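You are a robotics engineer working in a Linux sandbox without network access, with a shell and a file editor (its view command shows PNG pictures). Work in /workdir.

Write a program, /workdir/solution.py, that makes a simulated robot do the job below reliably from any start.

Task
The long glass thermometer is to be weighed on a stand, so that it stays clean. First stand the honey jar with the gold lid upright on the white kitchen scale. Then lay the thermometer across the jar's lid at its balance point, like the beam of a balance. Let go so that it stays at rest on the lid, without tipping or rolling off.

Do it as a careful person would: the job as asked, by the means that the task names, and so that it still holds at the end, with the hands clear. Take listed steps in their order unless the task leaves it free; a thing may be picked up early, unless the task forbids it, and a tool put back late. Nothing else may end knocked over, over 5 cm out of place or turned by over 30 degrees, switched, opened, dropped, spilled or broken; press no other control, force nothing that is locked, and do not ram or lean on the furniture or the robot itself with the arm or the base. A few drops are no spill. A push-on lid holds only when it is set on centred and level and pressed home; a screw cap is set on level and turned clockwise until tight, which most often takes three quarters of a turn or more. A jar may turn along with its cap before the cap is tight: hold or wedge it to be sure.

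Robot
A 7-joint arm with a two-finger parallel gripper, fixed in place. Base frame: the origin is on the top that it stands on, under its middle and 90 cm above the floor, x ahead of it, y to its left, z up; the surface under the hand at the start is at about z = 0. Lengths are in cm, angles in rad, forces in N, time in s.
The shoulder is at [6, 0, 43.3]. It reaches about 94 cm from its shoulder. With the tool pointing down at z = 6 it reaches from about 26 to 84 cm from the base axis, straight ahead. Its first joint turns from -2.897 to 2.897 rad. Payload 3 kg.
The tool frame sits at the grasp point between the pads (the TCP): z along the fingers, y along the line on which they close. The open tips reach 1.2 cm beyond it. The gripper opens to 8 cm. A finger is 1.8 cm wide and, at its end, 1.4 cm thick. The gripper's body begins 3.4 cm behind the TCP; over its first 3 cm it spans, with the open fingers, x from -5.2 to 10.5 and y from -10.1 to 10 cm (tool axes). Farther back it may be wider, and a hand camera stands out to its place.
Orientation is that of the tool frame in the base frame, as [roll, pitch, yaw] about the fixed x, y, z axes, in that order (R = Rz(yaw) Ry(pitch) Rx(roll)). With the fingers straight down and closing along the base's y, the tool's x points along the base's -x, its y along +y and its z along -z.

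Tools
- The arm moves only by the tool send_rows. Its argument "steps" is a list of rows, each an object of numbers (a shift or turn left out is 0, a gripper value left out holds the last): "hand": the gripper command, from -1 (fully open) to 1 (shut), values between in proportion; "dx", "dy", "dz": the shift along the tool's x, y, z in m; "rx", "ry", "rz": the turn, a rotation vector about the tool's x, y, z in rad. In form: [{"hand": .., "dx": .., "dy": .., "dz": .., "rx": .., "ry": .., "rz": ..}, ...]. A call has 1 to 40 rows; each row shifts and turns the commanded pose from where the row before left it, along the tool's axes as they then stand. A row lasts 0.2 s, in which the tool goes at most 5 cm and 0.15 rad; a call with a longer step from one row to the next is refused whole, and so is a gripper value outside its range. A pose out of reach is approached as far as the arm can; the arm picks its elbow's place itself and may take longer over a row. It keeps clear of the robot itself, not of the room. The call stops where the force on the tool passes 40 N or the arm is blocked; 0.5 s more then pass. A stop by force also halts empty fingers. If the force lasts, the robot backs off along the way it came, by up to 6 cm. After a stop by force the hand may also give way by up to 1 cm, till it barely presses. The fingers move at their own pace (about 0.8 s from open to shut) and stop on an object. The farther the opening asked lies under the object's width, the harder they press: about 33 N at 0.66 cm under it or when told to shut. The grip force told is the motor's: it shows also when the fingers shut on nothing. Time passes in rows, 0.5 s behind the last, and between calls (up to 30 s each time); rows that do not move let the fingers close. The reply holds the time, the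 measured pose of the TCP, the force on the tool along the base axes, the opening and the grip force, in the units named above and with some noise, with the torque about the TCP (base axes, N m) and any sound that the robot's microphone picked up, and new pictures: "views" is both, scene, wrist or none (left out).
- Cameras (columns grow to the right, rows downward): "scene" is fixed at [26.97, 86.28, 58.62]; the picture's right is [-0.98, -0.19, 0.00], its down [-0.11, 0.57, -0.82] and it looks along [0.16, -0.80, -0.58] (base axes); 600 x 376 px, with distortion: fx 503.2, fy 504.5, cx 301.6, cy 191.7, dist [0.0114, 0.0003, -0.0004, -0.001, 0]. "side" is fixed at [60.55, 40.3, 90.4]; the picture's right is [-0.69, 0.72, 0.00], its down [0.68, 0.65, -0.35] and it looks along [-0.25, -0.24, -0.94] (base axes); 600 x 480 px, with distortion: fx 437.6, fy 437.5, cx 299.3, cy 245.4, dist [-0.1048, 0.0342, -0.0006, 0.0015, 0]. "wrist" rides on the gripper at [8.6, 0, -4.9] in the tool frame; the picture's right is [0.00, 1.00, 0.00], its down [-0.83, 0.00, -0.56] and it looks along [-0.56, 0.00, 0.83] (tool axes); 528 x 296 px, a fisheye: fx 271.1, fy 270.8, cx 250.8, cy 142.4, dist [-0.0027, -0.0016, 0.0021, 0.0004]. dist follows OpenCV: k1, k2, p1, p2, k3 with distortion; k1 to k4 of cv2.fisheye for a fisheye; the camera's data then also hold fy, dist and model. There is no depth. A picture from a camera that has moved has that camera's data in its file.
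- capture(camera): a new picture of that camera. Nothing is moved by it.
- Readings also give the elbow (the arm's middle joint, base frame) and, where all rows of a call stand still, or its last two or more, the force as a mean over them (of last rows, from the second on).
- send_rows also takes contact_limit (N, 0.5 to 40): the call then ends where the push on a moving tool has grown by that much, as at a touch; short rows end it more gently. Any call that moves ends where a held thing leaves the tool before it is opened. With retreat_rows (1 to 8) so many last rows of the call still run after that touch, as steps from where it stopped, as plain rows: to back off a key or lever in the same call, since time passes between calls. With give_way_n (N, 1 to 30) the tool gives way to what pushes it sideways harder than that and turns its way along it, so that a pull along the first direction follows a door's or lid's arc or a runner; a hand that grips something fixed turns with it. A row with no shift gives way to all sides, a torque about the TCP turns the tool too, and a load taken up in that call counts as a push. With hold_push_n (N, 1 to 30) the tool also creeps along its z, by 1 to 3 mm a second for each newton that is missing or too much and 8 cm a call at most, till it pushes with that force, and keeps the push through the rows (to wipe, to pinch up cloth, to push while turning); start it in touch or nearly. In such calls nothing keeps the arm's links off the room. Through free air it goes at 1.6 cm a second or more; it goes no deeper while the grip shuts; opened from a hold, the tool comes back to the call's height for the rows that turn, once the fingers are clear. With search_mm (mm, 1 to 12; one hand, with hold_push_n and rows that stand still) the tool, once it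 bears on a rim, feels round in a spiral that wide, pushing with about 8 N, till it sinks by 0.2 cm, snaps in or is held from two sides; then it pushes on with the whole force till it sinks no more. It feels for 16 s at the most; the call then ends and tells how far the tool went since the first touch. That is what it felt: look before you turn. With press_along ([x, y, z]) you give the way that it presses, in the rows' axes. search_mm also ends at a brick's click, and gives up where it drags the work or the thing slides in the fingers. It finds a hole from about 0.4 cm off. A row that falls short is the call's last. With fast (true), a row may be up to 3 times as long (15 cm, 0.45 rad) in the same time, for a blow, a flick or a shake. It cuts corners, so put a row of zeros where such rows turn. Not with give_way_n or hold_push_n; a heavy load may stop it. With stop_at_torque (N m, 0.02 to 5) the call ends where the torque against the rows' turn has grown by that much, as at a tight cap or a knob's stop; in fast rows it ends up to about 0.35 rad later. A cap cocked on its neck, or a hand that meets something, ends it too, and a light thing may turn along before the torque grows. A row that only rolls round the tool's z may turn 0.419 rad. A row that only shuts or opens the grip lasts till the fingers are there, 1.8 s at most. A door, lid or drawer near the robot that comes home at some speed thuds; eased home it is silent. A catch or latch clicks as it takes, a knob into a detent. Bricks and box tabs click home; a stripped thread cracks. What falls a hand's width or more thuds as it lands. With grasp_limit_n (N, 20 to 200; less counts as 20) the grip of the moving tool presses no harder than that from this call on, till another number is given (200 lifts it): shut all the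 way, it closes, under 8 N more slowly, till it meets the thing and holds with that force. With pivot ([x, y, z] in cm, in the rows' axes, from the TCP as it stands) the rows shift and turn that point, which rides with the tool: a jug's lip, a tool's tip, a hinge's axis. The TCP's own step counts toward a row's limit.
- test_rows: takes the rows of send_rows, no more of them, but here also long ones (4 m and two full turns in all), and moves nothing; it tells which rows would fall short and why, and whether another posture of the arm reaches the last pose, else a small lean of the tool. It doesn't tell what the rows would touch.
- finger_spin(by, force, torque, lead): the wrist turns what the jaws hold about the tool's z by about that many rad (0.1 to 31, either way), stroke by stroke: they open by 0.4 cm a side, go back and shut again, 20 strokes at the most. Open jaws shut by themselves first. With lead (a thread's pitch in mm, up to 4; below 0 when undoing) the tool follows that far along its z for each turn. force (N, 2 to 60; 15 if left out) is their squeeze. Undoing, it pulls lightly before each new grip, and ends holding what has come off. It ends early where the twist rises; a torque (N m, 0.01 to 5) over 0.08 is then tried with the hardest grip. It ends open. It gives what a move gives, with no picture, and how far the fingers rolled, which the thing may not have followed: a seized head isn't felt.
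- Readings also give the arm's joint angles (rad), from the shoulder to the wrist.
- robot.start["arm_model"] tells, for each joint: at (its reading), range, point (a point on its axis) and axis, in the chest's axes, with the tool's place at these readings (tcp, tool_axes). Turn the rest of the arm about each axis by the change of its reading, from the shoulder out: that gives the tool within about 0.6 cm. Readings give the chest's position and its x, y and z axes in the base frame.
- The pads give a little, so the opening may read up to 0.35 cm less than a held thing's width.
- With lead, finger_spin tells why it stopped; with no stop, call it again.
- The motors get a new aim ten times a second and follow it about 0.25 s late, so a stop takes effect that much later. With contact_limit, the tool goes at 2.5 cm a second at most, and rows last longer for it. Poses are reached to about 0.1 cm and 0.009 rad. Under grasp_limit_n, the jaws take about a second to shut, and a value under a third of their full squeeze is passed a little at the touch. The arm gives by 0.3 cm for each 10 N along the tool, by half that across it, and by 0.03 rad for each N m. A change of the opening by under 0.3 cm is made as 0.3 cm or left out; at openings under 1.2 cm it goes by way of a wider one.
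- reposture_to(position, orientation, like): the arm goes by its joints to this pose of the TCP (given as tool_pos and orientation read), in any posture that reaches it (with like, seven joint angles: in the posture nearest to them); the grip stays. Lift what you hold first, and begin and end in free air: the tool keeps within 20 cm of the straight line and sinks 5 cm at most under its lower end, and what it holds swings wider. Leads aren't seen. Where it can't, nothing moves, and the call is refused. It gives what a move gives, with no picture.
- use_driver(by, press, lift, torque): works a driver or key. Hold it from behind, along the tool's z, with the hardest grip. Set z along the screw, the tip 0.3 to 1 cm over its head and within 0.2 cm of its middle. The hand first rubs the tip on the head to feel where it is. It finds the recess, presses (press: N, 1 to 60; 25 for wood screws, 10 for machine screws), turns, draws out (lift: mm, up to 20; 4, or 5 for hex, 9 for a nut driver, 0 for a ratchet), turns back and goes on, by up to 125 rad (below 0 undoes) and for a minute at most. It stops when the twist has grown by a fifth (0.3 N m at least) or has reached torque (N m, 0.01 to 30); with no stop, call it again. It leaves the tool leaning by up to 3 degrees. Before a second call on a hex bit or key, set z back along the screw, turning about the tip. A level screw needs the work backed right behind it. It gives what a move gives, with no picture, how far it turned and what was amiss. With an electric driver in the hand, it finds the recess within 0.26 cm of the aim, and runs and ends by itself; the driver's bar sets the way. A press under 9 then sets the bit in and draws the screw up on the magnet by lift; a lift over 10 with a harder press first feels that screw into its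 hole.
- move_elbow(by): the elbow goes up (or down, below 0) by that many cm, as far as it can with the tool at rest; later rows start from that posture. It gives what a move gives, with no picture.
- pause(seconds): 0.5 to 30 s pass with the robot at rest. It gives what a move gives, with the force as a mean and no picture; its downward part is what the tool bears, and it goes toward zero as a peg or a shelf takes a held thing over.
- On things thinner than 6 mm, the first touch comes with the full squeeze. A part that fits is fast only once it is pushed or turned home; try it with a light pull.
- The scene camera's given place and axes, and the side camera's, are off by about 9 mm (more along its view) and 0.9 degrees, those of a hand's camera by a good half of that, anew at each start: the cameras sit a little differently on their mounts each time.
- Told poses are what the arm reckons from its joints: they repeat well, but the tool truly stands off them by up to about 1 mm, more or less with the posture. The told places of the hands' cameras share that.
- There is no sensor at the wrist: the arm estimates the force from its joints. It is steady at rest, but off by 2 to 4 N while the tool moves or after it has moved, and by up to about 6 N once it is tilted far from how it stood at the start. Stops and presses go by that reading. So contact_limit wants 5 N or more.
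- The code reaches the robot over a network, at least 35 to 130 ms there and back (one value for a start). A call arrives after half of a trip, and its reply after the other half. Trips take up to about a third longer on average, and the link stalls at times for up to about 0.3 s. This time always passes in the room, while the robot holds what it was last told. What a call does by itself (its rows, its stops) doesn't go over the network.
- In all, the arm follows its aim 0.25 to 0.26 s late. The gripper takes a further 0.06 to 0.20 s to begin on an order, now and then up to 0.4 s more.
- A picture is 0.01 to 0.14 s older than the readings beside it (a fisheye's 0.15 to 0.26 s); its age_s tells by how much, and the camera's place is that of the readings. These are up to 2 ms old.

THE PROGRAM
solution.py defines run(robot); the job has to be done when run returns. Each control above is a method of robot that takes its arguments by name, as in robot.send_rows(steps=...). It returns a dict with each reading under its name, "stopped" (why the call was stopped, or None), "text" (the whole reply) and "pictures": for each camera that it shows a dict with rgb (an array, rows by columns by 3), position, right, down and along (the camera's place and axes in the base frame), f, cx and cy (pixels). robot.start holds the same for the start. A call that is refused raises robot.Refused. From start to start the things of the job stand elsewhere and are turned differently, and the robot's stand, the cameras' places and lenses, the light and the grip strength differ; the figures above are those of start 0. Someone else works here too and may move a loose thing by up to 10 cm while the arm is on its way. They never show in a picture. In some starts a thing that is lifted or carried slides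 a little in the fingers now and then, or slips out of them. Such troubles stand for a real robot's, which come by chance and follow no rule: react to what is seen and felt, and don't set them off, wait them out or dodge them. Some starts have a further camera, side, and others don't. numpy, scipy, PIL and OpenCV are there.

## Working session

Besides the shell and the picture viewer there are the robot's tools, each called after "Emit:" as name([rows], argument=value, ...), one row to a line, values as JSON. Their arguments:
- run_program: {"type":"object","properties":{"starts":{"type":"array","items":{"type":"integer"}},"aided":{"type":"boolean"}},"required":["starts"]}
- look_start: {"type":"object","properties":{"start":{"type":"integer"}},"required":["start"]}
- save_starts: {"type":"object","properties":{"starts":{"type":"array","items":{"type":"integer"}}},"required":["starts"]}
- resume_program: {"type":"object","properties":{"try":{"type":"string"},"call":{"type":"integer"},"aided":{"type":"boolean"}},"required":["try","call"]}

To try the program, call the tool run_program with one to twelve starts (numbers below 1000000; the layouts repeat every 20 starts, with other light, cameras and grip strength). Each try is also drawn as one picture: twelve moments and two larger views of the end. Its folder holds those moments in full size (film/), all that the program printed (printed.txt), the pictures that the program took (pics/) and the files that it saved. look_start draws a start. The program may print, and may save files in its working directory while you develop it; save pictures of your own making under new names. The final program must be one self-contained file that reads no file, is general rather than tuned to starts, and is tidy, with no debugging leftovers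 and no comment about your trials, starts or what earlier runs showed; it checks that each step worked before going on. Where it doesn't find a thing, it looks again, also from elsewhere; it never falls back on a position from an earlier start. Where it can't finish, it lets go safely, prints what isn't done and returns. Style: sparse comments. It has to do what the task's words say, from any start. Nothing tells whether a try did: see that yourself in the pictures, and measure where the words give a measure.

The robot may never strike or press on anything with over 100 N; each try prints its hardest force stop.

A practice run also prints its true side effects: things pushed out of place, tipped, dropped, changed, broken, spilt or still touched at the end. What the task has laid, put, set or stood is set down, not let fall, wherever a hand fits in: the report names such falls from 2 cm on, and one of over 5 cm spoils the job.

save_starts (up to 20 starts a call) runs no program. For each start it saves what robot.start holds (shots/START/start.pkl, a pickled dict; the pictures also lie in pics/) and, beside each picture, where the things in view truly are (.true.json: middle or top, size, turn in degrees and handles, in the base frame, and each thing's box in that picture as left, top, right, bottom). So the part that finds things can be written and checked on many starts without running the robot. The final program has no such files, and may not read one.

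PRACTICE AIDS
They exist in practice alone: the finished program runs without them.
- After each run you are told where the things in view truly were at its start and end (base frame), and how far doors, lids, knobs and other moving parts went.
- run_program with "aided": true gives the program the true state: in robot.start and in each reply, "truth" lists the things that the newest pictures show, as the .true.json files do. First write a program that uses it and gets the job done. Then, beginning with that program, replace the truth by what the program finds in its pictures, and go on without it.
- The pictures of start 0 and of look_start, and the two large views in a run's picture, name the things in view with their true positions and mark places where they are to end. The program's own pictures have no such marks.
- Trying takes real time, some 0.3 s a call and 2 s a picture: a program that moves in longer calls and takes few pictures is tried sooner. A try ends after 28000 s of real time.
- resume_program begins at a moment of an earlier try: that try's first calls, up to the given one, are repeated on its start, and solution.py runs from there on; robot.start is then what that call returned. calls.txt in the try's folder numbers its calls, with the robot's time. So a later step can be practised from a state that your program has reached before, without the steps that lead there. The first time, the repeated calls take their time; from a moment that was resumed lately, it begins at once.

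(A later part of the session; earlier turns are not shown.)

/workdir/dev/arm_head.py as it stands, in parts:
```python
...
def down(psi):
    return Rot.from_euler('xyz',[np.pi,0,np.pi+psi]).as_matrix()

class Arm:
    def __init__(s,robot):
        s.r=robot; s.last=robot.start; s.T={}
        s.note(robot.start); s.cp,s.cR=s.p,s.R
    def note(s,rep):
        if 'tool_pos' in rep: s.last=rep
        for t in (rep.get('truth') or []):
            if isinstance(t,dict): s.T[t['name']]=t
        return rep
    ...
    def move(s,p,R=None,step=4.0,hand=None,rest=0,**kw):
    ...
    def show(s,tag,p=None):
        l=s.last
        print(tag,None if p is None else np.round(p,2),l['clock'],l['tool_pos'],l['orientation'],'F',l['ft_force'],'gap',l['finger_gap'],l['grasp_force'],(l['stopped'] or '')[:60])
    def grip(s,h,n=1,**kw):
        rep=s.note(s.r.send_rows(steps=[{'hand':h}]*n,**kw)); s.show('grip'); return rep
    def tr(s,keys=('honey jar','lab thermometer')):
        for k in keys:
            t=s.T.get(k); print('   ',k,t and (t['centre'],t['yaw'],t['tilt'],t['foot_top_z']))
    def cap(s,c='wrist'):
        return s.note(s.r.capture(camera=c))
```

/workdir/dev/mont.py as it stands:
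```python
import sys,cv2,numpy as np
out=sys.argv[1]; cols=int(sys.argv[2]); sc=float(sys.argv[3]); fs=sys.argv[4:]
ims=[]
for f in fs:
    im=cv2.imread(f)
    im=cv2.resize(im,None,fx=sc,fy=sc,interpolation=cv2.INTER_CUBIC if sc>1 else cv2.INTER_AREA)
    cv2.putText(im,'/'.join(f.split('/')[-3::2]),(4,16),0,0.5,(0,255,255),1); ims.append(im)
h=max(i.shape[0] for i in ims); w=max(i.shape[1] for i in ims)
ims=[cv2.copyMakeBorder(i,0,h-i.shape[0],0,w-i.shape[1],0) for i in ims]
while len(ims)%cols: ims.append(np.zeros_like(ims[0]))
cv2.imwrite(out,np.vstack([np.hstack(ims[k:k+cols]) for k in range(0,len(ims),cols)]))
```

```bash
cd /workdir; for d in $(ls -d runs/*|tail -2); do echo $d; cat $d/printed.txt | cut -c1-170; done
```

```text
runs/005_start0
move [50. 30. 32.] 1.6 [49.95, 30.0, 32.03] [-3.14, -0.002, -2.444] F [-0.8, -2.1, 0.4] gap 8.0 0.1 
move [56.  43.6 20. ] 3.1 [56.04, 43.64, 20.0] [-3.14, -0.004, -2.447] F [-0.7, -1.0, 1.5] gap 8.0 0.0 
move [56.  43.6 13. ] 4.1 [56.02, 43.63, 13.04] [-3.14, 0.0, -2.447] F [0.0, -0.9, 2.7] gap 8.0 0.2 
move [56.  43.6  9. ] 6.2 [56.03, 43.66, 8.99] [-3.14, 0.0, -2.447] F [-1.8, -1.0, 1.0] gap 8.0 0.1 
grip None 8.1 [56.05, 43.62, 8.99] [3.14, 0.0, -2.443] F [-1.7, -2.4, 1.0] gap 5.92 32.7 
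move [56.  43.6 12.5] 9.7 [56.05, 43.63, 12.59] [-3.142, 0.003, -2.444] F [-0.7, -0.9, 0.3] gap 0.96 0.1 stopped in row 4: the held thing left the tool; the commande
move [33.1 23.5 12.5] 13.4 [33.13, 23.67, 12.56] [-3.142, 0.005, -2.444] F [-0.8, -0.4, 1.0] gap 0.0 25.3 
move [33.1 23.5 10. ] 15.8 [33.19, 23.63, 10.0] [-3.142, 0.002, -2.444] F [-0.3, -0.6, 0.9] gap 0.0 25.0 
grip None 17.1 [33.19, 23.63, 9.99] [-3.142, 0.002, -2.444] F [-0.4, -0.7, 1.0] gap 8.0 0.2 
move [33.1 23.5 22. ] 18.3 [33.1, 23.56, 21.96] [-3.142, 0.003, -2.444] F [-2.1, -1.2, -0.2] gap 8.0 0.1 
    honey jar ([55.9, 43.7, 4.8], 48.0, 0, [0.0, 9.6])
    lab thermometer ([56.8, 23.6, 0.6], -145.0, 0, [0.0, 1.1])
move [56.8 23.6 22. ] 20.2 [56.88, 23.65, 22.04] [-3.14, -0.002, -2.527] F [-1.3, 1.2, -0.7] gap 8.0 0.0 
move [56.8 23.6  4. ] 21.8 [56.94, 23.72, 4.0] [-3.14, 0.0, -2.527] F [-1.3, -1.1, 0.5] gap 2.82 0.0 
move [56.8  23.6   1.35] 23.6 [56.9, 23.76, 1.39] [-3.14, 0.002, -2.527] F [-0.7, -0.4, 2.5] gap 2.82 0.2 
grip None 25.3 [56.89, 23.75, 1.38] [-3.14, 0.002, -2.527] F [-0.7, -0.4, 2.2] gap 0.0 7.7 
    lab thermometer ([55.6, 17.7, 0.6], -146.0, 0, [0.0, 1.1])
move [56.8 23.6 15. ] 27.3 [56.87, 23.7, 15.06] [-3.14, 0.002, -2.527] F [-1.2, 0.3, 0.2] gap 0.0 7.3 
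    lab thermometer ([55.6, 17.7, 0.6], -146.0, 0, [0.0, 1.1])
move [55.9 43.7 15. ] 30.1 [55.93, 43.68, 15.0] [-3.138, 0.0, -2.527] F [-1.7, -0.7, 0.8] gap 0.0 7.6 
    lab thermometer ([55.6, 17.7, 0.6], -146.0, 0, [0.0, 1.1])
lid [55.9 43.7  9.3] u [-0.81915204 -0.57357644  0.        ]
=== offset 0
move [55.9 43.7 13.5] 31.0 [55.99, 43.74, 13.62] [-3.14, 0.002, -2.527] F [-0.5, -0.1, 0.5] gap 0.0 7.7 
move [55.9 43.7 12. ] 34.6 [55.98, 43.75, 12.05] [-3.14, 0.002, -2.527] F [-1.1, -0.9, 0.0] gap 0.0 7.9 
move [55.9 43.7 12. ] 35.7 [55.98, 43.75, 12.08] [-3.14, 0.002, -2.527] F [-1.1, -0.9, 0.1] gap 0.0 7.8 
grip None 36.9 [55.98, 43.75, 12.08] [-3.14, 0.002, -2.527] F [-1.3, -0.9, 0.0] gap 1.61 0.1 
    lab thermometer ([55.6, 17.7, 0.6], -146.0, 0, [0.0, 1.1])
    lab thermometer ([55.6, 17.7, 0.6], -146.0, 0, [0.0, 1.1])
grip None 41.7 [55.98, 43.75, 12.07] [-3.14, 0.002, -2.527] F [-1.2, -1.0, -0.1] gap 0.0 19.1 
move [55.9 43.7 13. ] 42.4 [55.94, 43.73, 13.05] [-3.14, 0.002, -2.527] F [-1.0, -1.8, -1.0] gap 0.0 19.8 
=== offset 1
move [55.08 43.13 13.5 ] 43.4 [55.15, 43.19, 13.63] [-3.14, 0.004, -2.527] F [-1.1, -2.1, 0.9] gap 0.0 19.2 
move [55.08 43.13 12.  ] 47.0 [55.14, 43.19, 12.09] [-3.14, 0.002, -2.527] F [-1.4, -1.9, -0.4] gap 0.0 19.4 
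move [55.08 43.13 12.  ] 48.1 [55.14, 43.19, 12.11] [-3.14, 0.002, -2.527] F [-1.4, -1.9, -0.4] gap 0.0 19.5 
grip None 49.3 [55.14, 43.19, 12.11] [-3.14, 0.002, -2.527] F [-1.3, -1.9, -0.4] gap 1.61 0.1 
    lab thermometer ([55.6, 17.7, 0.6], -146.0, 0, [0.0, 1.1])
    lab thermometer ([55.6, 17.7, 0.6], -146.0, 0, [0.0, 1.1])
grip None 54.2 [55.14, 43.19, 12.1] [-3.14, 0.002, -2.527] F [-1.4, -2.0, -0.4] gap 0.0 0.0 
move [55.08 43.13 13.  ] 55.0 [55.13, 43.16, 13.07] [-3.14, 0.002, -2.527] F [0.3, -1.0, -0.4] gap 0.0 0.0 
=== offset 1.5
move [54.67 42.84 13.5 ] 55.8 [54.78, 42.9, 13.56] [-3.14, 0.002, -2.527] F [-1.0, -1.4, 1.0] gap 0.0 0.0 
move [54.67 42.84 12.  ] 59.3 [54.76, 42.89, 12.1] [-3.14, 0.002, -2.527] F [-1.4, -1.7, 0.6] gap 0.0 0.1 
move [54.67 42.84 12.  ] 60.5 [54.76, 42.88, 12.09] [-3.14, 0.002, -2.527] F [-1.5, -1.8, 0.7] gap 0.0 0.1 
grip None 61.8 [54.76, 42.88, 12.09] [-3.14, 0.002, -2.527] F [-1.4, -1.9, 0.7] gap 1.61 0.0 
    lab thermometer ([55.6, 17.7, 0.6], -146.0, 0, [0.0, 1.1])
    lab thermometer ([55.6, 17.7, 0.6], -146.0, 0, [0.0, 1.1])
grip None 66.6 [54.75, 42.89, 12.09] [-3.14, 0.002, -2.527] F [-1.3, -1.7, 0.7] gap 0.0 19.2 
move [54.67 42.84 13.  ] 67.4 [54.72, 42.85, 13.08] [-3.14, 0.002, -2.527] F [-0.4, 0.0, 1.2] gap 0.0 19.2 
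=== offset 2
move [54.26 42.55 13.5 ] 68.1 [54.3, 42.61, 13.61] [-3.14, 0.002, -2.527] F [-0.2, -1.6, 0.9] gap 0.0 19.2 
move [54.26 42.55 12.  ] 71.7 [54.33, 42.6, 12.08] [-3.14, 0.002, -2.527] F [-1.1, -0.8, -0.1] gap 0.0 19.6 
move [54.26 42.55 12.  ] 72.8 [54.32, 42.59, 12.08] [-3.14, 0.002, -2.527] F [-1.1, -0.7, -0.1] gap 0.0 19.7 
grip None 74.2 [54.32, 42.59, 12.08] [-3.14, 0.002, -2.527] F [-1.3, -0.8, -0.1] gap 1.61 0.0 
    lab thermometer ([55.6, 17.7, 0.6], -146.0, 0, [0.0, 1.1])
    lab thermometer ([55.6, 17.7, 0.6], -146.0, 0, [0.0, 1.1])
grip None 79.2 [54.32, 42.59, 12.07] [-3.14, 0.002, -2.527] F [-1.2, -0.9, -0.2] gap 0.0 19.8 
move [54.26 42.55 13.  ] 79.9 [54.28, 42.58, 13.07] [-3.14, 0.002, -2.527] F [-0.9, -0.7, 0.3] gap 0.0 18.8 
=== offset 2.5
move [53.85 42.27 13.5 ] 80.7 [53.9, 42.36, 13.5] [-3.14, 0.002, -2.527] F [-0.5, -1.7, -0.6] gap 0.0 19.2 
move [53.85 42.27 12.  ] 84.2 [53.94, 42.37, 12.04] [-3.14, 0.002, -2.527] F [-1.2, 0.2, -0.1] gap 0.0 19.3 
move [53.85 42.27 12.  ] 85.4 [53.94, 42.37, 12.06] [-3.14, 0.002, -2.527] F [-1.4, 0.1, -0.2] gap 0.0 19.3 
grip None 86.6 [53.94, 42.37, 12.05] [-3.14, 0.002, -2.527] F [-1.3, 0.3, -0.1] gap 1.61 0.1 
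    lab thermometer ([55.6, 17.7, 0.6], -146.0, 0, [0.0, 1.1])
    lab thermometer ([55.6, 17.7, 0.6], -146.0, 0, [0.0, 1.1])
grip None 91.5 [53.94, 42.37, 12.05] [-3.14, 0.002, -2.527] F [-1.3, 0.3, -0.1] gap 0.0 0.0 
move [53.85 42.27 13.  ] 92.3 [53.87, 42.3, 13.08] [-3.14, 0.002, -2.527] F [-1.9, -0.7, 0.1] gap 0.0 0.0 
=== offset 3
move [53.44 41.98 13.5 ] 93.1 [53.47, 42.06, 13.58] [-3.14, 0.002, -2.527] F [-1.7, 0.0, -0.6] gap 0.0 0.1 
move [53.44 41.98 12.  ] 96.6 [53.51, 42.03, 12.12] [-3.14, 0.002, -2.527] F [-0.9, -0.4, 0.3] gap 0.0 0.2 
move [53.44 41.98 12.  ] 97.8 [53.51, 42.03, 12.14] [-3.14, 0.002, -2.527] F [-0.9, -0.4, 0.4] gap 0.0 0.0 
grip None 98.9 [53.5, 42.03, 12.13] [-3.14, 0.002, -2.527] F [-0.7, -0.3, 0.3] gap 1.61 0.2 
    lab thermometer ([55.6, 17.7, 0.6], -146.0, 0, [0.0, 1.1])
    lab thermometer ([55.6, 17.7, 0.6], -146.0, 0, [0.0, 1.1])
grip None 103.9 [53.51, 42.03, 12.13] [-3.14, 0.002, -2.527] F [-0.9, -0.5, 0.2] gap 0.0 19.5 
move [53.44 41.98 13.  ] 104.7 [53.45, 42.03, 13.07] [-3.14, 0.002, -2.527] F [-2.1, 0.2, 0.6] gap 0.0 19.2 
=== offset 3.5
move [53.03 41.69 13.5 ] 105.4 [53.1, 41.79, 13.58] [-3.14, 0.002, -2.527] F [-1.9, -1.2, 0.1] gap 0.0 19.1 
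move [53.03 41.69 12.  ] 109.0 [53.17, 41.73, 12.13] [-3.14, 0.002, -2.527] F [-1.2, -1.3, 1.0] gap 0.0 19.1 
move [53.03 41.69 12.  ] 110.1 [53.16, 41.73, 12.12] [-3.14, 0.002, -2.527] F [-1.1, -1.4, 1.2] gap 0.0 18.7 
grip None 111.3 [53.16, 41.73, 12.12] [-3.14, 0.002, -2.527] F [-1.0, -1.3, 1.2] gap 1.61 0.1 
    lab thermometer ([55.6, 17.7, 0.6], -146.0, 0, [0.0, 1.1])
    lab thermometer ([55.6, 17.7, 0.6], -146.0, 0, [0.0, 1.1])
grip None 116.3 [53.16, 41.73, 12.11] [-3.14, 0.002, -2.527] F [-1.2, -1.4, 1.1] gap 0.0 9.0 
move [53.03 41.69 13.  ] 117.0 [53.11, 41.74, 13.04] [-3.14, 0.002, -2.527] F [-0.4, -1.6, -0.7] gap 0.0 8.6 
=== offset 4
move [52.62 41.41 13.5 ] 117.8 [52.68, 41.47, 13.53] [-3.14, 0.002, -2.527] F [-1.7, -0.8, -0.6] gap 0.0 8.8 
move [52.62 41.41 12.  ] 121.3 [52.72, 41.46, 12.09] [-3.14, 0.002, -2.527] F [-2.5, 0.1, -0.3] gap 0.0 8.8 
move [52.62 41.41 12.  ] 122.5 [52.72, 41.47, 12.1] [-3.14, 0.002, -2.527] F [-2.6, 0.0, -0.3] gap 0.0 8.9 
grip None 123.9 [52.71, 41.47, 12.1] [-3.14, 0.002, -2.527] F [-2.5, 0.1, -0.3] gap 1.61 0.0 
    lab thermometer ([55.6, 17.7, 0.6], -146.0, 0, [0.0, 1.1])
    lab thermometer ([55.6, 17.7, 0.6], -146.0, 0, [0.0, 1.1])
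grip None 128.8 [52.71, 41.46, 12.09] [-3.14, 0.002, -2.527] F [-2.5, 0.1, -0.1] gap 0.0 8.5 
move [52.62 41.41 13.  ] 129.6 [52.66, 41.44, 13.04] [-3.14, 0.002, -2.527] F [-0.6, -1.8, -1.1] gap 0.0 8.0 
=== offset 4.5
move [52.21 41.12 13.5 ] 130.3 [52.31, 41.16, 13.61] [-3.14, 0.002, -2.527] F [-2.0, -1.5, 0.6] gap 0.0 8.8 
move [52.21 41.12 12.  ] 133.9 [52.31, 41.18, 12.1] [-3.14, 0.002, -2.527] F [-1.9, -0.5, 1.5] gap 0.0 8.9 
move [52.21 41.12 12.  ] 135.1 [52.3, 41.17, 12.08] [-3.14, 0.002, -2.527] F [-1.9, -0.6, 1.4] gap 0.0 9.0 
grip None 136.4 [52.3, 41.18, 12.08] [-3.14, 0.002, -2.527] F [-1.9, -0.5, 1.3] gap 1.61 0.0 
    lab thermometer ([55.6, 17.7, 0.6], -146.0, 0, [0.0, 1.1])
    lab thermometer ([55.6, 17.7, 0.6], -146.0, 0, [0.0, 1.1])
grip None 141.2 [52.3, 41.18, 12.07] [-3.14, 0.002, -2.527] F [-1.9, -0.7, 1.3] gap 0.0 19.1 
move [52.21 41.12 13.  ] 142.0 [52.28, 41.16, 13.0] [-3.14, 0.002, -2.527] F [-2.9, -0.2, -1.2] gap 0.0 19.4 
grip None 143.3 [52.27, 41.16, 13.09] [-3.14, 0.002, -2.527] F [-2.3, -1.3, -1.2] gap 6.01 0.1 
move [52.21 41.12 23.  ] 144.9 [52.21, 41.16, 23.08] [-3.14, 0.002, -2.527] F [0.2, -0.5, -0.6] gap 6.01 0.0 
    honey jar ([55.9, 43.7, 4.8], 48.0, 0, [0.0, 9.6])
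    lab thermometer ([55.6, 17.7, 0.6], -146.0, 0, [0.0, 1.1])
runs/005_start1
move [50. 30. 32.] 2.1 [49.99, 30.03, 32.0] [-3.138, -0.003, -2.442] F [0.2, -0.2, 0.3] gap 8.01 0.0 
move [51.7 38.3 20. ] 3.7 [51.62, 38.3, 20.0] [-3.138, -0.002, -2.444] F [0.6, -0.8, 0.1] gap 8.01 0.1 
move [51.7 38.3 13. ] 4.7 [51.65, 38.27, 12.99] [-3.14, -0.002, -2.444] F [0.4, -0.3, -0.6] gap 8.01 0.0 
move [51.7 38.3  9. ] 6.9 [51.65, 38.33, 8.97] [-3.14, -0.002, -2.444] F [1.0, -0.3, 0.8] gap 8.01 0.0 
grip None 8.8 [51.7, 38.3, 8.98] [3.14, -0.002, -2.444] F [1.4, -0.7, 0.8] gap 5.88 25.0 
move [51.7 38.3 12.5] 10.2 [51.68, 38.25, 12.49] [3.142, -0.002, -2.444] F [0.9, 0.5, -6.4] gap 5.88 24.8 
move [33.1 23.5 12.5] 13.2 [33.11, 23.5, 12.59] [-3.141, 0.0, -2.442] F [2.3, 0.7, -4.6] gap 5.88 25.4 
move [33.1 23.5 10. ] 15.4 [33.15, 23.43, 10.8] [-3.141, -0.002, -2.443] F [1.4, -1.4, -5.8] gap 5.84 24.9 stopped in row 8: the force on the tool changed by as much a
grip None 16.4 [33.11, 23.51, 10.84] [-3.141, -0.002, -2.443] F [1.4, -1.2, -0.2] gap 7.94 0.0 
move [33.1 23.5 22. ] 17.6 [33.06, 23.5, 21.96] [-3.141, -0.002, -2.443] F [0.7, 0.6, -0.2] gap 7.94 0.0 
    honey jar ([33.2, 23.4, 6.6], -92.0, 0, [1.8, 11.4])
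    lab thermometer ([54.3, 15.8, 0.6], 23.0, 0, [0.0, 1.1])
move [54.3 15.8 22. ] 19.5 [54.29, 15.7, 21.95] [-3.14, 0.0, -2.737] F [-0.3, 0.7, -0.3] gap 7.94 0.0 
move [54.3 15.8  4. ] 21.1 [54.36, 15.81, 4.02] [-3.141, 0.0, -2.739] F [0.5, -1.7, -1.5] gap 2.8 0.1 
move [54.3  15.8   1.35] 22.9 [54.26, 15.74, 1.37] [-3.141, 0.0, -2.739] F [1.4, -1.0, -1.4] gap 2.8 0.1 
grip None 24.6 [54.26, 15.73, 1.35] [-3.141, 0.0, -2.739] F [1.3, -1.0, -1.3] gap 0.0 13.4 
    lab thermometer ([62.1, 14.5, 0.6], 24.0, 1, [0.0, 1.1])
move [54.3 15.8 15. ] 26.6 [54.2, 15.8, 15.06] [-3.141, 0.002, -2.739] F [0.2, -0.2, 0.4] gap 0.0 13.9 
    lab thermometer ([62.1, 14.5, 0.6], 24.0, 1, [0.0, 1.1])
move [33.2 23.4 15. ] 29.6 [33.11, 23.36, 15.0] [-3.14, 0.002, -2.739] F [1.2, -0.4, 0.8] gap 0.0 13.7 
    lab thermometer ([62.1, 14.5, 0.6], 24.0, 1, [0.0, 1.1])
lid [33.2 23.4 11.1] u [0.92050485 0.39073113 0.        ]
=== offset 0
move [33.2 23.4 13.5] 30.6 [33.19, 23.37, 13.49] [-3.14, 0.0, -2.739] F [0.9, -1.1, 0.8] gap 0.0 13.2 
move [33.2 23.4 12. ] 32.6 [33.21, 23.37, 12.99] [-3.14, 0.0, -2.739] F [0.3, -1.4, 0.0] gap 0.0 13.4 stopped in row 7: the force on the tool changed by as much a
move [33.2  23.4  12.99] 33.8 [33.21, 23.37, 12.99] [-3.14, 0.0, -2.739] F [0.4, -1.2, -0.2] gap 0.0 14.0 
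grip None 35.4 [33.21, 23.37, 12.99] [-3.141, 0.0, -2.739] F [0.3, -1.2, -0.1] gap 1.61 0.1 
    lab thermometer ([62.1, 14.5, 0.6], 24.0, 1, [0.0, 1.1])
    lab thermometer ([62.1, 14.5, 0.6], 24.0, 1, [0.0, 1.1])
grip None 40.3 [33.2, 23.4, 12.99] [-3.141, 0.0, -2.739] F [0.8, -2.0, 0.0] gap 0.0 0.1 
move [33.2  23.4  13.99] 41.1 [33.22, 23.32, 13.96] [-3.141, 0.002, -2.739] F [0.4, -0.2, 0.3] gap 0.0 0.1 
=== offset -1
move [32.28 23.01 13.5 ] 42.1 [32.27, 22.99, 13.53] [-3.141, 0.002, -2.739] F [0.5, 0.1, 0.9] gap 0.0 0.0 
move [32.28 23.01 12.  ] 44.2 [32.27, 23.0, 12.99] [-3.141, 0.0, -2.739] F [0.2, 0.0, 0.9] gap 0.0 0.0 stopped in row 7: the force on the tool changed by as much a
move [32.28 23.01 12.99] 45.4 [32.27, 23.0, 12.99] [-3.141, 0.0, -2.739] F [0.2, 0.0, 1.0] gap 0.0 0.0 
grip None 46.6 [32.27, 23.0, 12.99] [-3.141, 0.0, -2.739] F [0.4, -0.1, 0.7] gap 1.61 0.1 
    lab thermometer ([62.1, 14.5, 0.6], 24.0, 1, [0.0, 1.1])
    lab thermometer ([62.1, 14.5, 0.6], 24.0, 1, [0.0, 1.1])
grip None 51.5 [32.27, 22.99, 12.99] [-3.141, 0.002, -2.739] F [0.2, 0.0, 0.6] gap 0.0 0.1 
move [32.28 23.01 13.99] 52.3 [32.27, 22.96, 13.94] [-3.141, 0.002, -2.739] F [1.0, 0.5, -0.2] gap 0.0 0.0 
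=== offset -1.5
move [31.82 22.81 13.5 ] 53.1 [31.79, 22.79, 13.54] [-3.141, 0.002, -2.739] F [1.0, 0.9, 0.2] gap 0.0 0.1 
move [31.82 22.81 12.  ] 55.1 [31.8, 22.79, 12.98] [-3.141, 0.002, -2.739] F [0.7, 0.4, 0.7] gap 0.0 0.1 stopped in row 7: the force on the tool changed by as much a
move [31.82 22.81 12.98] 56.3 [31.79, 22.79, 12.98] [-3.141, 0.002, -2.739] F [0.6, 0.4, 0.7] gap 0.0 0.0 
grip None 57.5 [31.79, 22.79, 12.98] [-3.141, 0.002, -2.739] F [0.6, 0.5, 0.6] gap 1.61 0.1 
    lab thermometer ([62.1, 14.5, 0.6], 24.0, 1, [0.0, 1.1])
    lab thermometer ([62.1, 14.5, 0.6], 24.0, 1, [0.0, 1.1])
grip None 62.4 [31.79, 22.79, 12.98] [-3.141, 0.002, -2.739] F [0.4, 0.4, 0.6] gap 0.03 0.0 
move [31.82 22.81 13.98] 63.2 [31.76, 22.75, 13.92] [-3.141, 0.0, -2.739] F [2.3, 0.0, -0.6] gap 0.03 0.0 
=== offset -2
move [31.36 22.62 13.5 ] 64.0 [31.38, 22.64, 13.55] [-3.141, 0.002, -2.739] F [1.4, 0.8, -0.3] gap 0.03 0.1 
move [31.36 22.62 12.  ] 66.0 [31.37, 22.63, 12.99] [-3.141, 0.002, -2.739] F [1.3, 1.2, 0.5] gap 0.03 0.1 stopped in row 7: the force on the tool changed by as much a
move [31.36 22.62 12.99] 67.2 [31.37, 22.62, 12.99] [-3.141, 0.002, -2.739] F [1.6, 1.2, 0.5] gap 0.03 0.0 
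grip None 68.4 [31.37, 22.62, 12.99] [-3.141, 0.002, -2.739] F [1.4, 0.8, 0.3] gap 1.65 0.0 
    lab thermometer ([62.1, 14.5, 0.6], 24.0, 1, [0.0, 1.1])
    lab thermometer ([62.1, 14.5, 0.6], 24.0, 1, [0.0, 1.1])
grip None 73.3 [31.37, 22.62, 12.99] [-3.141, 0.0, -2.739] F [1.2, 1.0, 0.3] gap 0.0 19.7 
move [31.36 22.62 13.99] 74.1 [31.38, 22.51, 14.03] [-3.141, 0.002, -2.739] F [1.8, 0.7, -1.1] gap 0.0 19.2 
=== offset -2.5
move [30.9  22.42 13.5 ] 74.9 [30.91, 22.38, 13.47] [-3.14, 0.0, -2.739] F [0.7, 0.5, -0.6] gap 0.0 19.5 
move [30.9  22.42 12.  ] 76.9 [30.85, 22.44, 12.98] [-3.14, 0.0, -2.739] F [0.8, -0.2, -0.5] gap 0.0 19.0 stopped in row 7: the force on the tool changed by as much a
move [30.9  22.42 12.98] 78.1 [30.86, 22.45, 12.99] [-3.141, 0.002, -2.739] F [0.8, -0.2, -0.5] gap 0.0 19.7 
grip None 79.3 [30.86, 22.45, 12.99] [-3.141, 0.002, -2.739] F [0.9, -0.2, -0.5] gap 1.61 0.1 
    lab thermometer ([62.1, 14.5, 0.6], 24.0, 1, [0.0, 1.1])
    lab thermometer ([62.1, 14.5, 0.6], 24.0, 1, [0.0, 1.1])
grip None 84.2 [30.86, 22.45, 12.98] [-3.141, 0.002, -2.739] F [0.8, -0.2, -0.6] gap 0.0 0.1 
move [30.9  22.42 13.98] 85.0 [30.89, 22.38, 14.03] [-3.141, 0.002, -2.739] F [0.3, 0.4, -0.4] gap 0.0 0.0 
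=== offset -3
move [30.44 22.23 13.5 ] 85.8 [30.43, 22.23, 13.48] [-3.141, 0.002, -2.739] F [0.8, 0.4, 0.7] gap 0.0 0.1 
move [30.44 22.23 12.  ] 87.8 [30.42, 22.19, 12.99] [-3.14, 0.0, -2.739] F [1.0, 0.0, 1.1] gap 0.0 0.1 stopped in row 7: the force on the tool changed by as much a
move [30.44 22.23 12.99] 89.0 [30.42, 22.19, 12.99] [-3.141, 0.002, -2.739] F [1.1, -0.2, 1.0] gap 0.0 0.0 
grip None 90.2 [30.42, 22.19, 12.99] [-3.141, 0.0, -2.739] F [1.0, 0.0, 0.9] gap 1.61 0.1 
    lab thermometer ([62.1, 14.5, 0.6], 24.0, 1, [0.0, 1.1])
    lab thermometer ([62.1, 14.5, 0.6], 24.0, 1, [0.0, 1.1])
grip None 95.1 [30.41, 22.19, 12.99] [-3.141, 0.0, -2.739] F [1.0, 0.0, 0.8] gap 0.0 0.0 
move [30.44 22.23 13.99] 95.9 [30.41, 22.26, 13.95] [-3.141, 0.002, -2.739] F [0.9, 0.0, 0.8] gap 0.0 0.1 
=== offset -3.5
move [29.98 22.03 13.5 ] 96.7 [29.94, 22.01, 13.55] [-3.141, 0.0, -2.739] F [-0.1, -0.1, 0.3] gap 0.0 0.2 
move [29.98 22.03 12.  ] 98.8 [30.02, 22.02, 12.98] [-3.141, 0.0, -2.739] F [-0.4, 1.1, 0.3] gap 0.0 0.0 stopped in row 7: the force on the tool changed by as much a
move [29.98 22.03 12.98] 100.0 [30.02, 22.02, 12.98] [-3.141, 0.0, -2.739] F [-0.6, 0.7, 0.4] gap 0.0 0.2 
grip None 101.2 [29.98, 21.99, 12.98] [-3.141, 0.002, -2.739] F [-0.3, 0.6, 0.1] gap 1.61 0.0 
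    lab thermometer ([62.1, 14.5, 0.6], 24.0, 1, [0.0, 1.1])
    lab thermometer ([62.1, 14.5, 0.6], 24.0, 1, [0.0, 1.1])
grip None 106.1 [29.98, 21.99, 12.99] [-3.141, 0.002, -2.739] F [-0.4, 0.5, 0.1] gap 0.0 11.0 
move [29.98 22.03 13.98] 106.9 [29.92, 21.99, 13.93] [-3.141, 0.002, -2.739] F [0.4, 0.5, -0.4] gap 0.0 11.2 
=== offset -4
move [29.52 21.84 13.5 ] 107.7 [29.46, 21.8, 13.51] [3.142, 0.002, -2.741] F [0.7, 1.0, -0.8] gap 0.0 11.1 
move [29.52 21.84 12.  ] 111.3 [29.53, 21.86, 12.0] [-3.141, 0.0, -2.738] F [-0.1, 0.3, -0.1] gap 0.0 11.2 
move [29.52 21.84 12.  ] 112.5 [29.52, 21.87, 12.01] [-3.141, 0.002, -2.738] F [0.0, 0.3, -0.1] gap 0.0 11.0 
grip None 113.9 [29.52, 21.87, 12.01] [-3.141, 0.002, -2.738] F [0.0, 0.2, -0.2] gap 1.61 0.2 
    lab thermometer ([62.1, 14.5, 0.6], 24.0, 1, [0.0, 1.1])
    lab thermometer ([62.1, 14.5, 0.6], 24.0, 1, [0.0, 1.1])
grip None 118.8 [29.52, 21.86, 12.0] [-3.141, 0.002, -2.738] F [0.1, 0.3, -0.1] gap 0.0 19.5 
move [29.52 21.84 13.  ] 119.5 [29.5, 21.85, 12.97] [-3.141, 0.002, -2.738] F [0.0, -0.2, -1.3] gap 0.0 20.0 
=== offset -4.5
move [29.06 21.64 13.5 ] 120.4 [29.03, 21.62, 13.51] [-3.141, 0.002, -2.738] F [0.5, -0.7, -0.8] gap 0.0 19.2 
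move [29.06 21.64 12.  ] 124.0 [29.0, 21.57, 12.01] [-3.141, 0.0, -2.738] F [0.7, -0.5, 0.1] gap 0.0 19.8 
move [29.06 21.64 12.  ] 125.2 [29.0, 21.57, 12.03] [-3.141, 0.002, -2.738] F [0.7, -0.4, 0.0] gap 0.0 19.4 
grip None 126.3 [29.0, 21.57, 12.02] [-3.141, 0.002, -2.738] F [0.8, -0.5, -0.1] gap 1.61 0.0 
    lab thermometer ([62.1, 14.5, 0.6], 24.0, 1, [0.0, 1.1])
    lab thermometer ([62.1, 14.5, 0.6], 24.0, 1, [0.0, 1.1])
grip None 131.2 [29.0, 21.57, 12.02] [-3.141, 0.0, -2.738] F [0.7, -0.4, -0.1] gap 0.0 0.0 
move [29.06 21.64 13.  ] 132.0 [29.04, 21.63, 13.01] [-3.141, 0.002, -2.738] F [0.9, 0.3, -0.3] gap 0.0 0.1 
grip None 133.4 [29.04, 21.62, 12.99] [-3.141, 0.002, -2.738] F [0.8, 0.3, -0.3] gap 5.95 0.0 
move [29.06 21.64 23.  ] 135.0 [29.02, 21.64, 23.02] [-3.141, 0.002, -2.738] F [1.1, 0.1, -1.3] gap 5.95 0.1 
    honey jar ([33.2, 23.4, 6.6], -92.0, 0, [1.8, 11.4])
    lab thermometer ([62.1, 14.5, 0.6], 24.0, 1, [0.0, 1.1])
```

```bash
cd /workdir; sed -i 's/^        s.show(.move.,p)$/        if s.verbose or rep["stopped"]: s.show("move",p)/; s/^class Arm:/class Arm:\n    verbose=False/; s/; s.show(.grip.); return rep/; return rep/' dev/arm_head.py
cat > dev/aided_body.py <<'E'
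TH=('lab thermometer',)
def do_jar(a):
    psi=np.radians(40)
    a.move([50,30,32],down(psi),views='both')
    for k in range(5):
        jar=np.array(a.T['lid']['centre']); pan=np.array(a.T['kitchen scale pan']['top'])
        a.move([jar[0],jar[1],20],down(psi),hand=-1)
        a.move([jar[0],jar[1],13],down(psi),views='wrist')
        if np.linalg.norm(np.array(a.T['lid']['centre'])-jar)>0.4: print('jar moved',a.T['lid']['centre']); continue
        a.move([jar[0],jar[1],9.0],down(psi),step=1,contact_limit=8,views='wrist')
        if np.linalg.norm(np.array(a.T['lid']['centre'])-jar)>0.4: print('jar moved late',a.T['lid']['centre']); a.move(a.cp+[0,0,10]); continue
        a.grip(1,n=2)
        r=a.move([jar[0],jar[1],12.5],down(psi),step=0.7,views='wrist')
        if r['stopped'] or r['finger_gap']<5: print('jar lost'); a.tr(); a.grip(-1); continue
        r=a.move([pan[0],pan[1],12.5],down(psi),step=2,views='wrist')
        if r['stopped'] or r['finger_gap']<5: print('jar lost in carry'); a.tr(); a.grip(-1); continue
        a.move([pan[0],pan[1],10.0],down(psi),step=0.3,contact_limit=6)
        a.grip(-1)
        a.move([pan[0],pan[1],22],down(psi),views='both'); a.tr()
        return np.array(a.T['lid']['centre'])
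def pick(a):
    for k in range(6):
        th=a.T['lab thermometer']; c=np.array(th['centre']); psi=(np.radians(th['yaw'])+np.pi/3)%np.pi-np.pi/3
        u=np.array([np.cos(np.radians(th['yaw'])),np.sin(np.radians(th['yaw'])),0])
        ok=True
        for z,kw in ((22,{}),(12,dict(hand=0.3)),(6,dict(contact_limit=6)),(1.35,dict(step=0.5,contact_limit=6))):
            a.move([c[0],c[1],z],down(psi),views='wrist',**kw)
            if np.linalg.norm(np.array(a.T['lab thermometer']['centre'])-c)>0.4: print('rod moved at',z); a.tr(TH); ok=False; break
        if not ok: a.move([a.cp[0],a.cp[1],22],views='wrist'); continue
        a.grip(1,grasp_limit_n=20,views='wrist'); a.show('grip'); a.tr(TH)
        r=a.move([c[0],c[1],3],step=0.5,views='wrist'); a.tr(TH)
        if r['finger_gap']>0.5: r=a.move([c[0],c[1],15],step=2,views='both'); a.tr(TH)
        if r['finger_gap']<0.5: print('rod lost'); a.move([a.cp[0],a.cp[1],22],hand=0.3,views='wrist'); continue
        return u
E
cat dev/arm_head.py dev/aided_body.py > solution.py; cat >> solution.py <<'E'
def run(robot):
    a=Arm(robot)
    lid=do_jar(a)
    u=pick(a)
    a.move([lid[0],lid[1],15],step=2,views='both'); a.tr(TH)
    print('lid',lid,'u',u)
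    sgn=1 if robot.start['tool_pos'][1]>40 else -1
    for k,d in enumerate((0,1,1.5,2,2.5,3,3.5,4,4.5)):
        q=lid+u*d*sgn
        print('=== offset',d*sgn)
        a.move([q[0],q[1],13.7],step=1)
        a.move([q[0],q[1],12.8],step=0.1,contact_limit=5)
        a.grip(0.6,n=2,views='wrist'); a.tr(TH)
        a.note(robot.pause(seconds=3)); a.cap(); a.tr(TH)
        if a.T['lab thermometer']['foot_top_z'][0]<11: break
        a.grip(1,n=1)
        a.move(a.cp+[0,0,0.7],step=1)
    a.grip(-0.5)
    a.move(a.cp+[0,0,10],step=2,views='both'); a.tr()
E
```

```text
(no output)
```

Emit:
run_program(starts=[2,3], aided=true)

```text
start 2: the program ran to its end; ended at 82 s after 53 calls; force stops 0; side effects: none; picture: runs/006_start2/film.png
truly, at the start (base frame, cm): honey jar middle [53.7, 37.8, 4.8], turned 118.0 degrees; kitchen scale pan top [33.1, 23.5, 1.8], turned -135.0 degrees; lab thermometer middle [58.5, 23.1, 0.6], turned 69.0 degrees; lid middle [53.7, 37.8, 9.3], turned 118.0 degrees; kitchen scale tare button middle [21.8, 26.9, 1.9], slid to -0.0 (shut 0.0, open 0.2); kitchen scale middle [31.8, 24.8, 0.9], turned -135.0 degrees
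truly, at the end (base frame, cm): honey jar middle [33.1, 23.6, 6.6], turned 117.0 degrees; kitchen scale pan top [33.1, 23.5, 1.8], turned -135.0 degrees; lab thermometer middle [39.5, 42.2, 1.6], turned 69.0 degrees; lid middle [33.1, 23.6, 11.1], turned 117.0 degrees; kitchen scale middle [31.8, 24.8, 0.9], turned -135.0 degrees; kitchen scale tare button middle [21.8, 26.9, 1.9], slid to -0.0 (shut 0.0, open 0.2); narrow top drawer middle [32.5, 17.0, -15.2], slid to 0.0 (shut 0.0, open 42.0); kettle switch middle [70.2, 16.9, 3.8], turned to 0.0 degrees (shut 0.0, open 14.0)
truly, parts that move: kitchen scale tare button slides from 0 (shut) to 2 (open) mm: -0 at the start, -0 to -0 on the way, -0 at the end; kettle lid turns from 0 (shut) to 82 (open) degrees: -0 at the start, -0 to -0 on the way, -0 at the end; kettle switch turns from 0 (shut) to 14 (open) degrees: 0 at the start, 0 to 0 on the way, 0 at the end; narrow top drawer slides from 0 (shut) to 420 (open) mm: 0 at the start, 0 to 0 on the way, 0 at the end
move [33.1 23.5 10. ] 15.1 [33.08, 23.57, 10.86] [3.14, -0.003, -2.443] F [0.0, 0.1, -4.5] gap 5.8 25.4 stopped in row 8: the force on the tool changed by as much a
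    honey jar ([33.1, 23.6, 6.6], 117.0, 0, [1.8, 11.4])
    lab thermometer ([58.5, 23.1, 0.6], 69.0, 0, [0.0, 1.1])
grip None 27.6 [58.49, 23.14, 1.32] [3.142, 0.003, -1.936] F [-0.4, -2.7, 2.8] gap 0.98 19.3 
    lab thermometer ([58.5, 23.1, 0.6], 69.0, 0, [0.0, 1.1])
    lab thermometer ([58.4, 23.1, 2.2], 69.0, 0, [1.6, 2.7])
    lab thermometer ([58.4, 23.1, 13.9], 69.0, 5, [12.8, 14.9])
    lab thermometer ([33.1, 23.6, 13.8], 69.0, 7, [12.6, 15.0])
lid [33.1 23.6 11.1] u [0.35836795 0.93358043 0.        ]
=== offset 0
move [33.1 23.6 12.8] 36.6 [33.12, 23.76, 13.47] [3.142, 0.003, -1.936] F [-0.4, -0.4, 2.3] gap 0.98 18.8 stopped in row 5: the force on the tool changed by as much a
    lab thermometer ([33.0, 23.6, 12.3], 69.0, 9, [11.7, 12.9])
    lab thermometer ([33.0, 23.6, 12.3], 69.0, 9, [11.7, 12.9])
=== offset 1
move [33.46 24.53 12.8 ] 46.2 [33.44, 24.64, 13.47] [3.142, 0.003, -1.936] F [0.4, 0.4, 3.4] gap 1.01 17.5 stopped in row 5: the force on the tool changed by as much a
    lab thermometer ([33.4, 24.6, 12.3], 69.0, 9, [11.7, 12.9])
    lab thermometer ([33.4, 24.6, 12.3], 69.0, 9, [11.7, 12.9])
=== offset 1.5
move [33.64 25.   12.8 ] 55.5 [33.61, 25.03, 13.47] [3.142, 0.003, -1.936] F [0.1, -1.7, 1.6] gap 0.98 19.3 stopped in row 4: the force on the tool changed by as much a
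    lab thermometer ([33.6, 25.0, 12.3], 69.0, 9, [11.7, 12.9])
    lab thermometer ([33.6, 25.0, 12.3], 69.0, 9, [11.7, 12.9])
=== offset 2
move [33.82 25.47 12.8 ] 64.7 [33.78, 25.51, 13.45] [3.142, 0.003, -1.936] F [-0.9, -0.7, 1.5] gap 0.98 19.3 stopped in row 4: the force on the tool changed by as much a
    lab thermometer ([33.8, 25.5, 12.3], 69.0, 9, [11.7, 12.9])
    lab thermometer ([33.8, 25.5, 12.3], 69.0, 9, [11.7, 12.9])
=== offset 2.5
move [34.   25.93 12.8 ] 74.2 [33.97, 26.07, 13.43] [3.142, 0.003, -1.936] F [0.0, -1.2, 2.7] gap 0.98 19.7 stopped in row 6: the force on the tool changed by as much a
    lab thermometer ([36.7, 33.4, 7.9], 71.0, 32, [-0.3, 16.1])
    lab thermometer ([39.5, 42.2, 1.6], 69.0, 8, [-0.1, 3.3])
    honey jar ([33.1, 23.6, 6.6], 117.0, 0, [1.8, 11.4])
    lab thermometer ([39.5, 42.2, 1.6], 69.0, 8, [-0.1, 3.3])

start 3: the program ran to its end; ended at 117 s after 74 calls; force stops 0; side effects: none; picture: runs/006_start3/film.png
truly, at the start (base frame, cm): honey jar middle [61.9, 45.2, 4.8], turned 113.0 degrees; kitchen scale pan top [33.1, 23.5, 1.8], turned -135.0 degrees; lab thermometer middle [57.6, 19.3, 0.6], turned -116.0 degrees; lid middle [61.9, 45.2, 9.3], turned 113.0 degrees; kitchen scale middle [31.8, 24.8, 0.9], turned -135.0 degrees; kettle lid middle [77.8, 8.8, 21.5], turned to -0.0 degrees (shut 0.0, open 82.0); kettle switch middle [70.2, 16.9, 3.8], turned to 0.0 degrees (shut 0.0, open 14.0); kitchen scale tare button middle [21.8, 26.9, 1.9], slid to -0.0 (shut 0.0, open 0.2); kettle middle [75.1, 8.2, 11.4], turned -165.0 degrees
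truly, at the end (base frame, cm): honey jar middle [32.9, 23.5, 6.6], turned 114.0 degrees; kitchen scale pan top [33.1, 23.5, 1.8], turned -135.0 degrees; lab thermometer middle [39.5, 38.3, 6.4], turned -114.0 degrees; lid middle [32.9, 23.5, 11.1], turned 114.0 degrees; kitchen scale middle [31.8, 24.8, 0.9], turned -135.0 degrees; kitchen scale tare button middle [21.8, 26.9, 1.9], slid to -0.0 (shut 0.0, open 0.2); narrow top drawer middle [32.5, 17.0, -15.2], slid to 0.0 (shut 0.0, open 42.0); kettle switch middle [70.2, 16.9, 3.8], turned to 0.0 degrees (shut 0.0, open 14.0)
truly, parts that move: kettle lid turns from 0 (shut) to 82 (open) degrees: -0 at the start, -0 to -0 on the way, -0 at the end; kettle switch turns from 0 (shut) to 14 (open) degrees: 0 at the start, 0 to 0 on the way, 0 at the end; kitchen scale tare button slides from 0 (shut) to 2 (open) mm: -0 at the start, -0 to -0 on the way, -0 at the end; narrow top drawer slides from 0 (shut) to 420 (open) mm: 0 at the start, 0 to 0 on the way, 0 at the end
tool changed by as much a
    lab thermometer ([33.1, 23.4, 12.3], -116.0, 9, [11.7, 12.9])
    lab thermometer ([33.1, 23.4, 12.3], -116.0, 9, [11.7, 12.9])
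=== offset -1
move [33.44 24.3  12.8 ] 49.1 [33.32, 24.19, 13.05] [3.138, 0.002, -2.021] F [-1.5, -0.8, -1.4] gap 1.02 16.5 stopped in row 9: the force on the tool changed by as much a
    lab thermometer ([33.4, 24.3, 12.3], -116.0, 9, [11.7, 12.9])
    lab thermometer ([33.4, 24.3, 12.3], -116.0, 9, [11.7, 12.9])
=== offset -1.5
move [33.66 24.75 12.8 ] 59.5 [33.6, 24.69, 13.01] [3.138, 0.002, -2.021] F [-1.3, -1.2, -0.5] gap 1.02 16.3 stopped in row 9: the force on the tool changed by as much a
    lab thermometer ([33.8, 24.8, 12.3], -116.0, 9, [11.7, 12.9])
    lab thermometer ([33.8, 24.8, 12.3], -116.0, 9, [11.7, 12.9])
=== offset -2
move [33.88 25.2  12.8 ] 69.2 [33.78, 25.16, 13.05] [3.139, 0.002, -2.023] F [-0.1, -0.8, -0.8] gap 1.02 16.5 stopped in row 9: the force on the tool changed by as much a
    lab thermometer ([33.8, 25.3, 12.3], -116.0, 9, [11.7, 12.9])
    lab thermometer ([33.8, 25.3, 12.3], -116.0, 9, [11.7, 12.9])
=== offset -2.5
move [34.1  25.65 12.8 ] 79.3 [34.06, 25.54, 13.04] [3.139, 0.002, -2.023] F [-0.7, -1.1, -0.2] gap 1.02 15.4 stopped in row 9: the force on the tool changed by as much a
    lab thermometer ([34.1, 25.7, 12.3], -116.0, 9, [11.7, 12.9])
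    lab thermometer ([34.1, 25.7, 12.3], -116.0, 9, [11.7, 12.9])
=== offset -3
move [34.32 26.1  12.8 ] 89.5 [34.22, 26.02, 13.03] [3.139, 0.002, -2.023] F [0.4, 0.8, -0.8] gap 1.02 16.5 stopped in row 9: the force on the tool changed by as much a
    lab thermometer ([34.3, 26.1, 12.3], -116.0, 9, [11.7, 12.9])
    lab thermometer ([34.3, 26.1, 12.3], -116.0, 9, [11.7, 12.9])
=== offset -3.5
move [34.53 26.55 12.8 ] 99.7 [34.41, 26.49, 13.05] [3.139, 0.002, -2.023] F [-0.6, 0.2, 0.1] gap 1.02 15.9 stopped in row 9: the force on the tool changed by as much a
    lab thermometer ([34.5, 26.6, 12.3], -116.0, 9, [11.7, 12.9])
    lab thermometer ([34.5, 26.6, 12.3], -116.0, 9, [11.7, 12.9])
=== offset -4
move [34.75 27.   12.8 ] 109.7 [34.67, 26.94, 13.01] [3.139, 0.002, -2.023] F [0.1, 0.7, -0.6] gap 1.02 18.3 stopped in row 9: the force on the tool changed by as much a
    lab thermometer ([39.2, 37.6, 6.5], -114.0, 25, [-0.4, 13.4])
    lab thermometer ([39.5, 38.3, 6.4], -114.0, 26, [-0.4, 13.1])
    honey jar ([32.9, 23.5, 6.6], 114.0, 0, [1.8, 11.4])
    lab thermometer ([39.5, 38.3, 6.4], -114.0, 26, [-0.4, 13.1])
```

```bash
cd /workdir; python3 dev/mont.py dev/a.png 2 1.5 shots/2/pics/000_scene.png shots/15/pics/000_scene.png shots/1/pics/000_side.png shots/3/pics/000_side.png
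```

```text
(no output)
```

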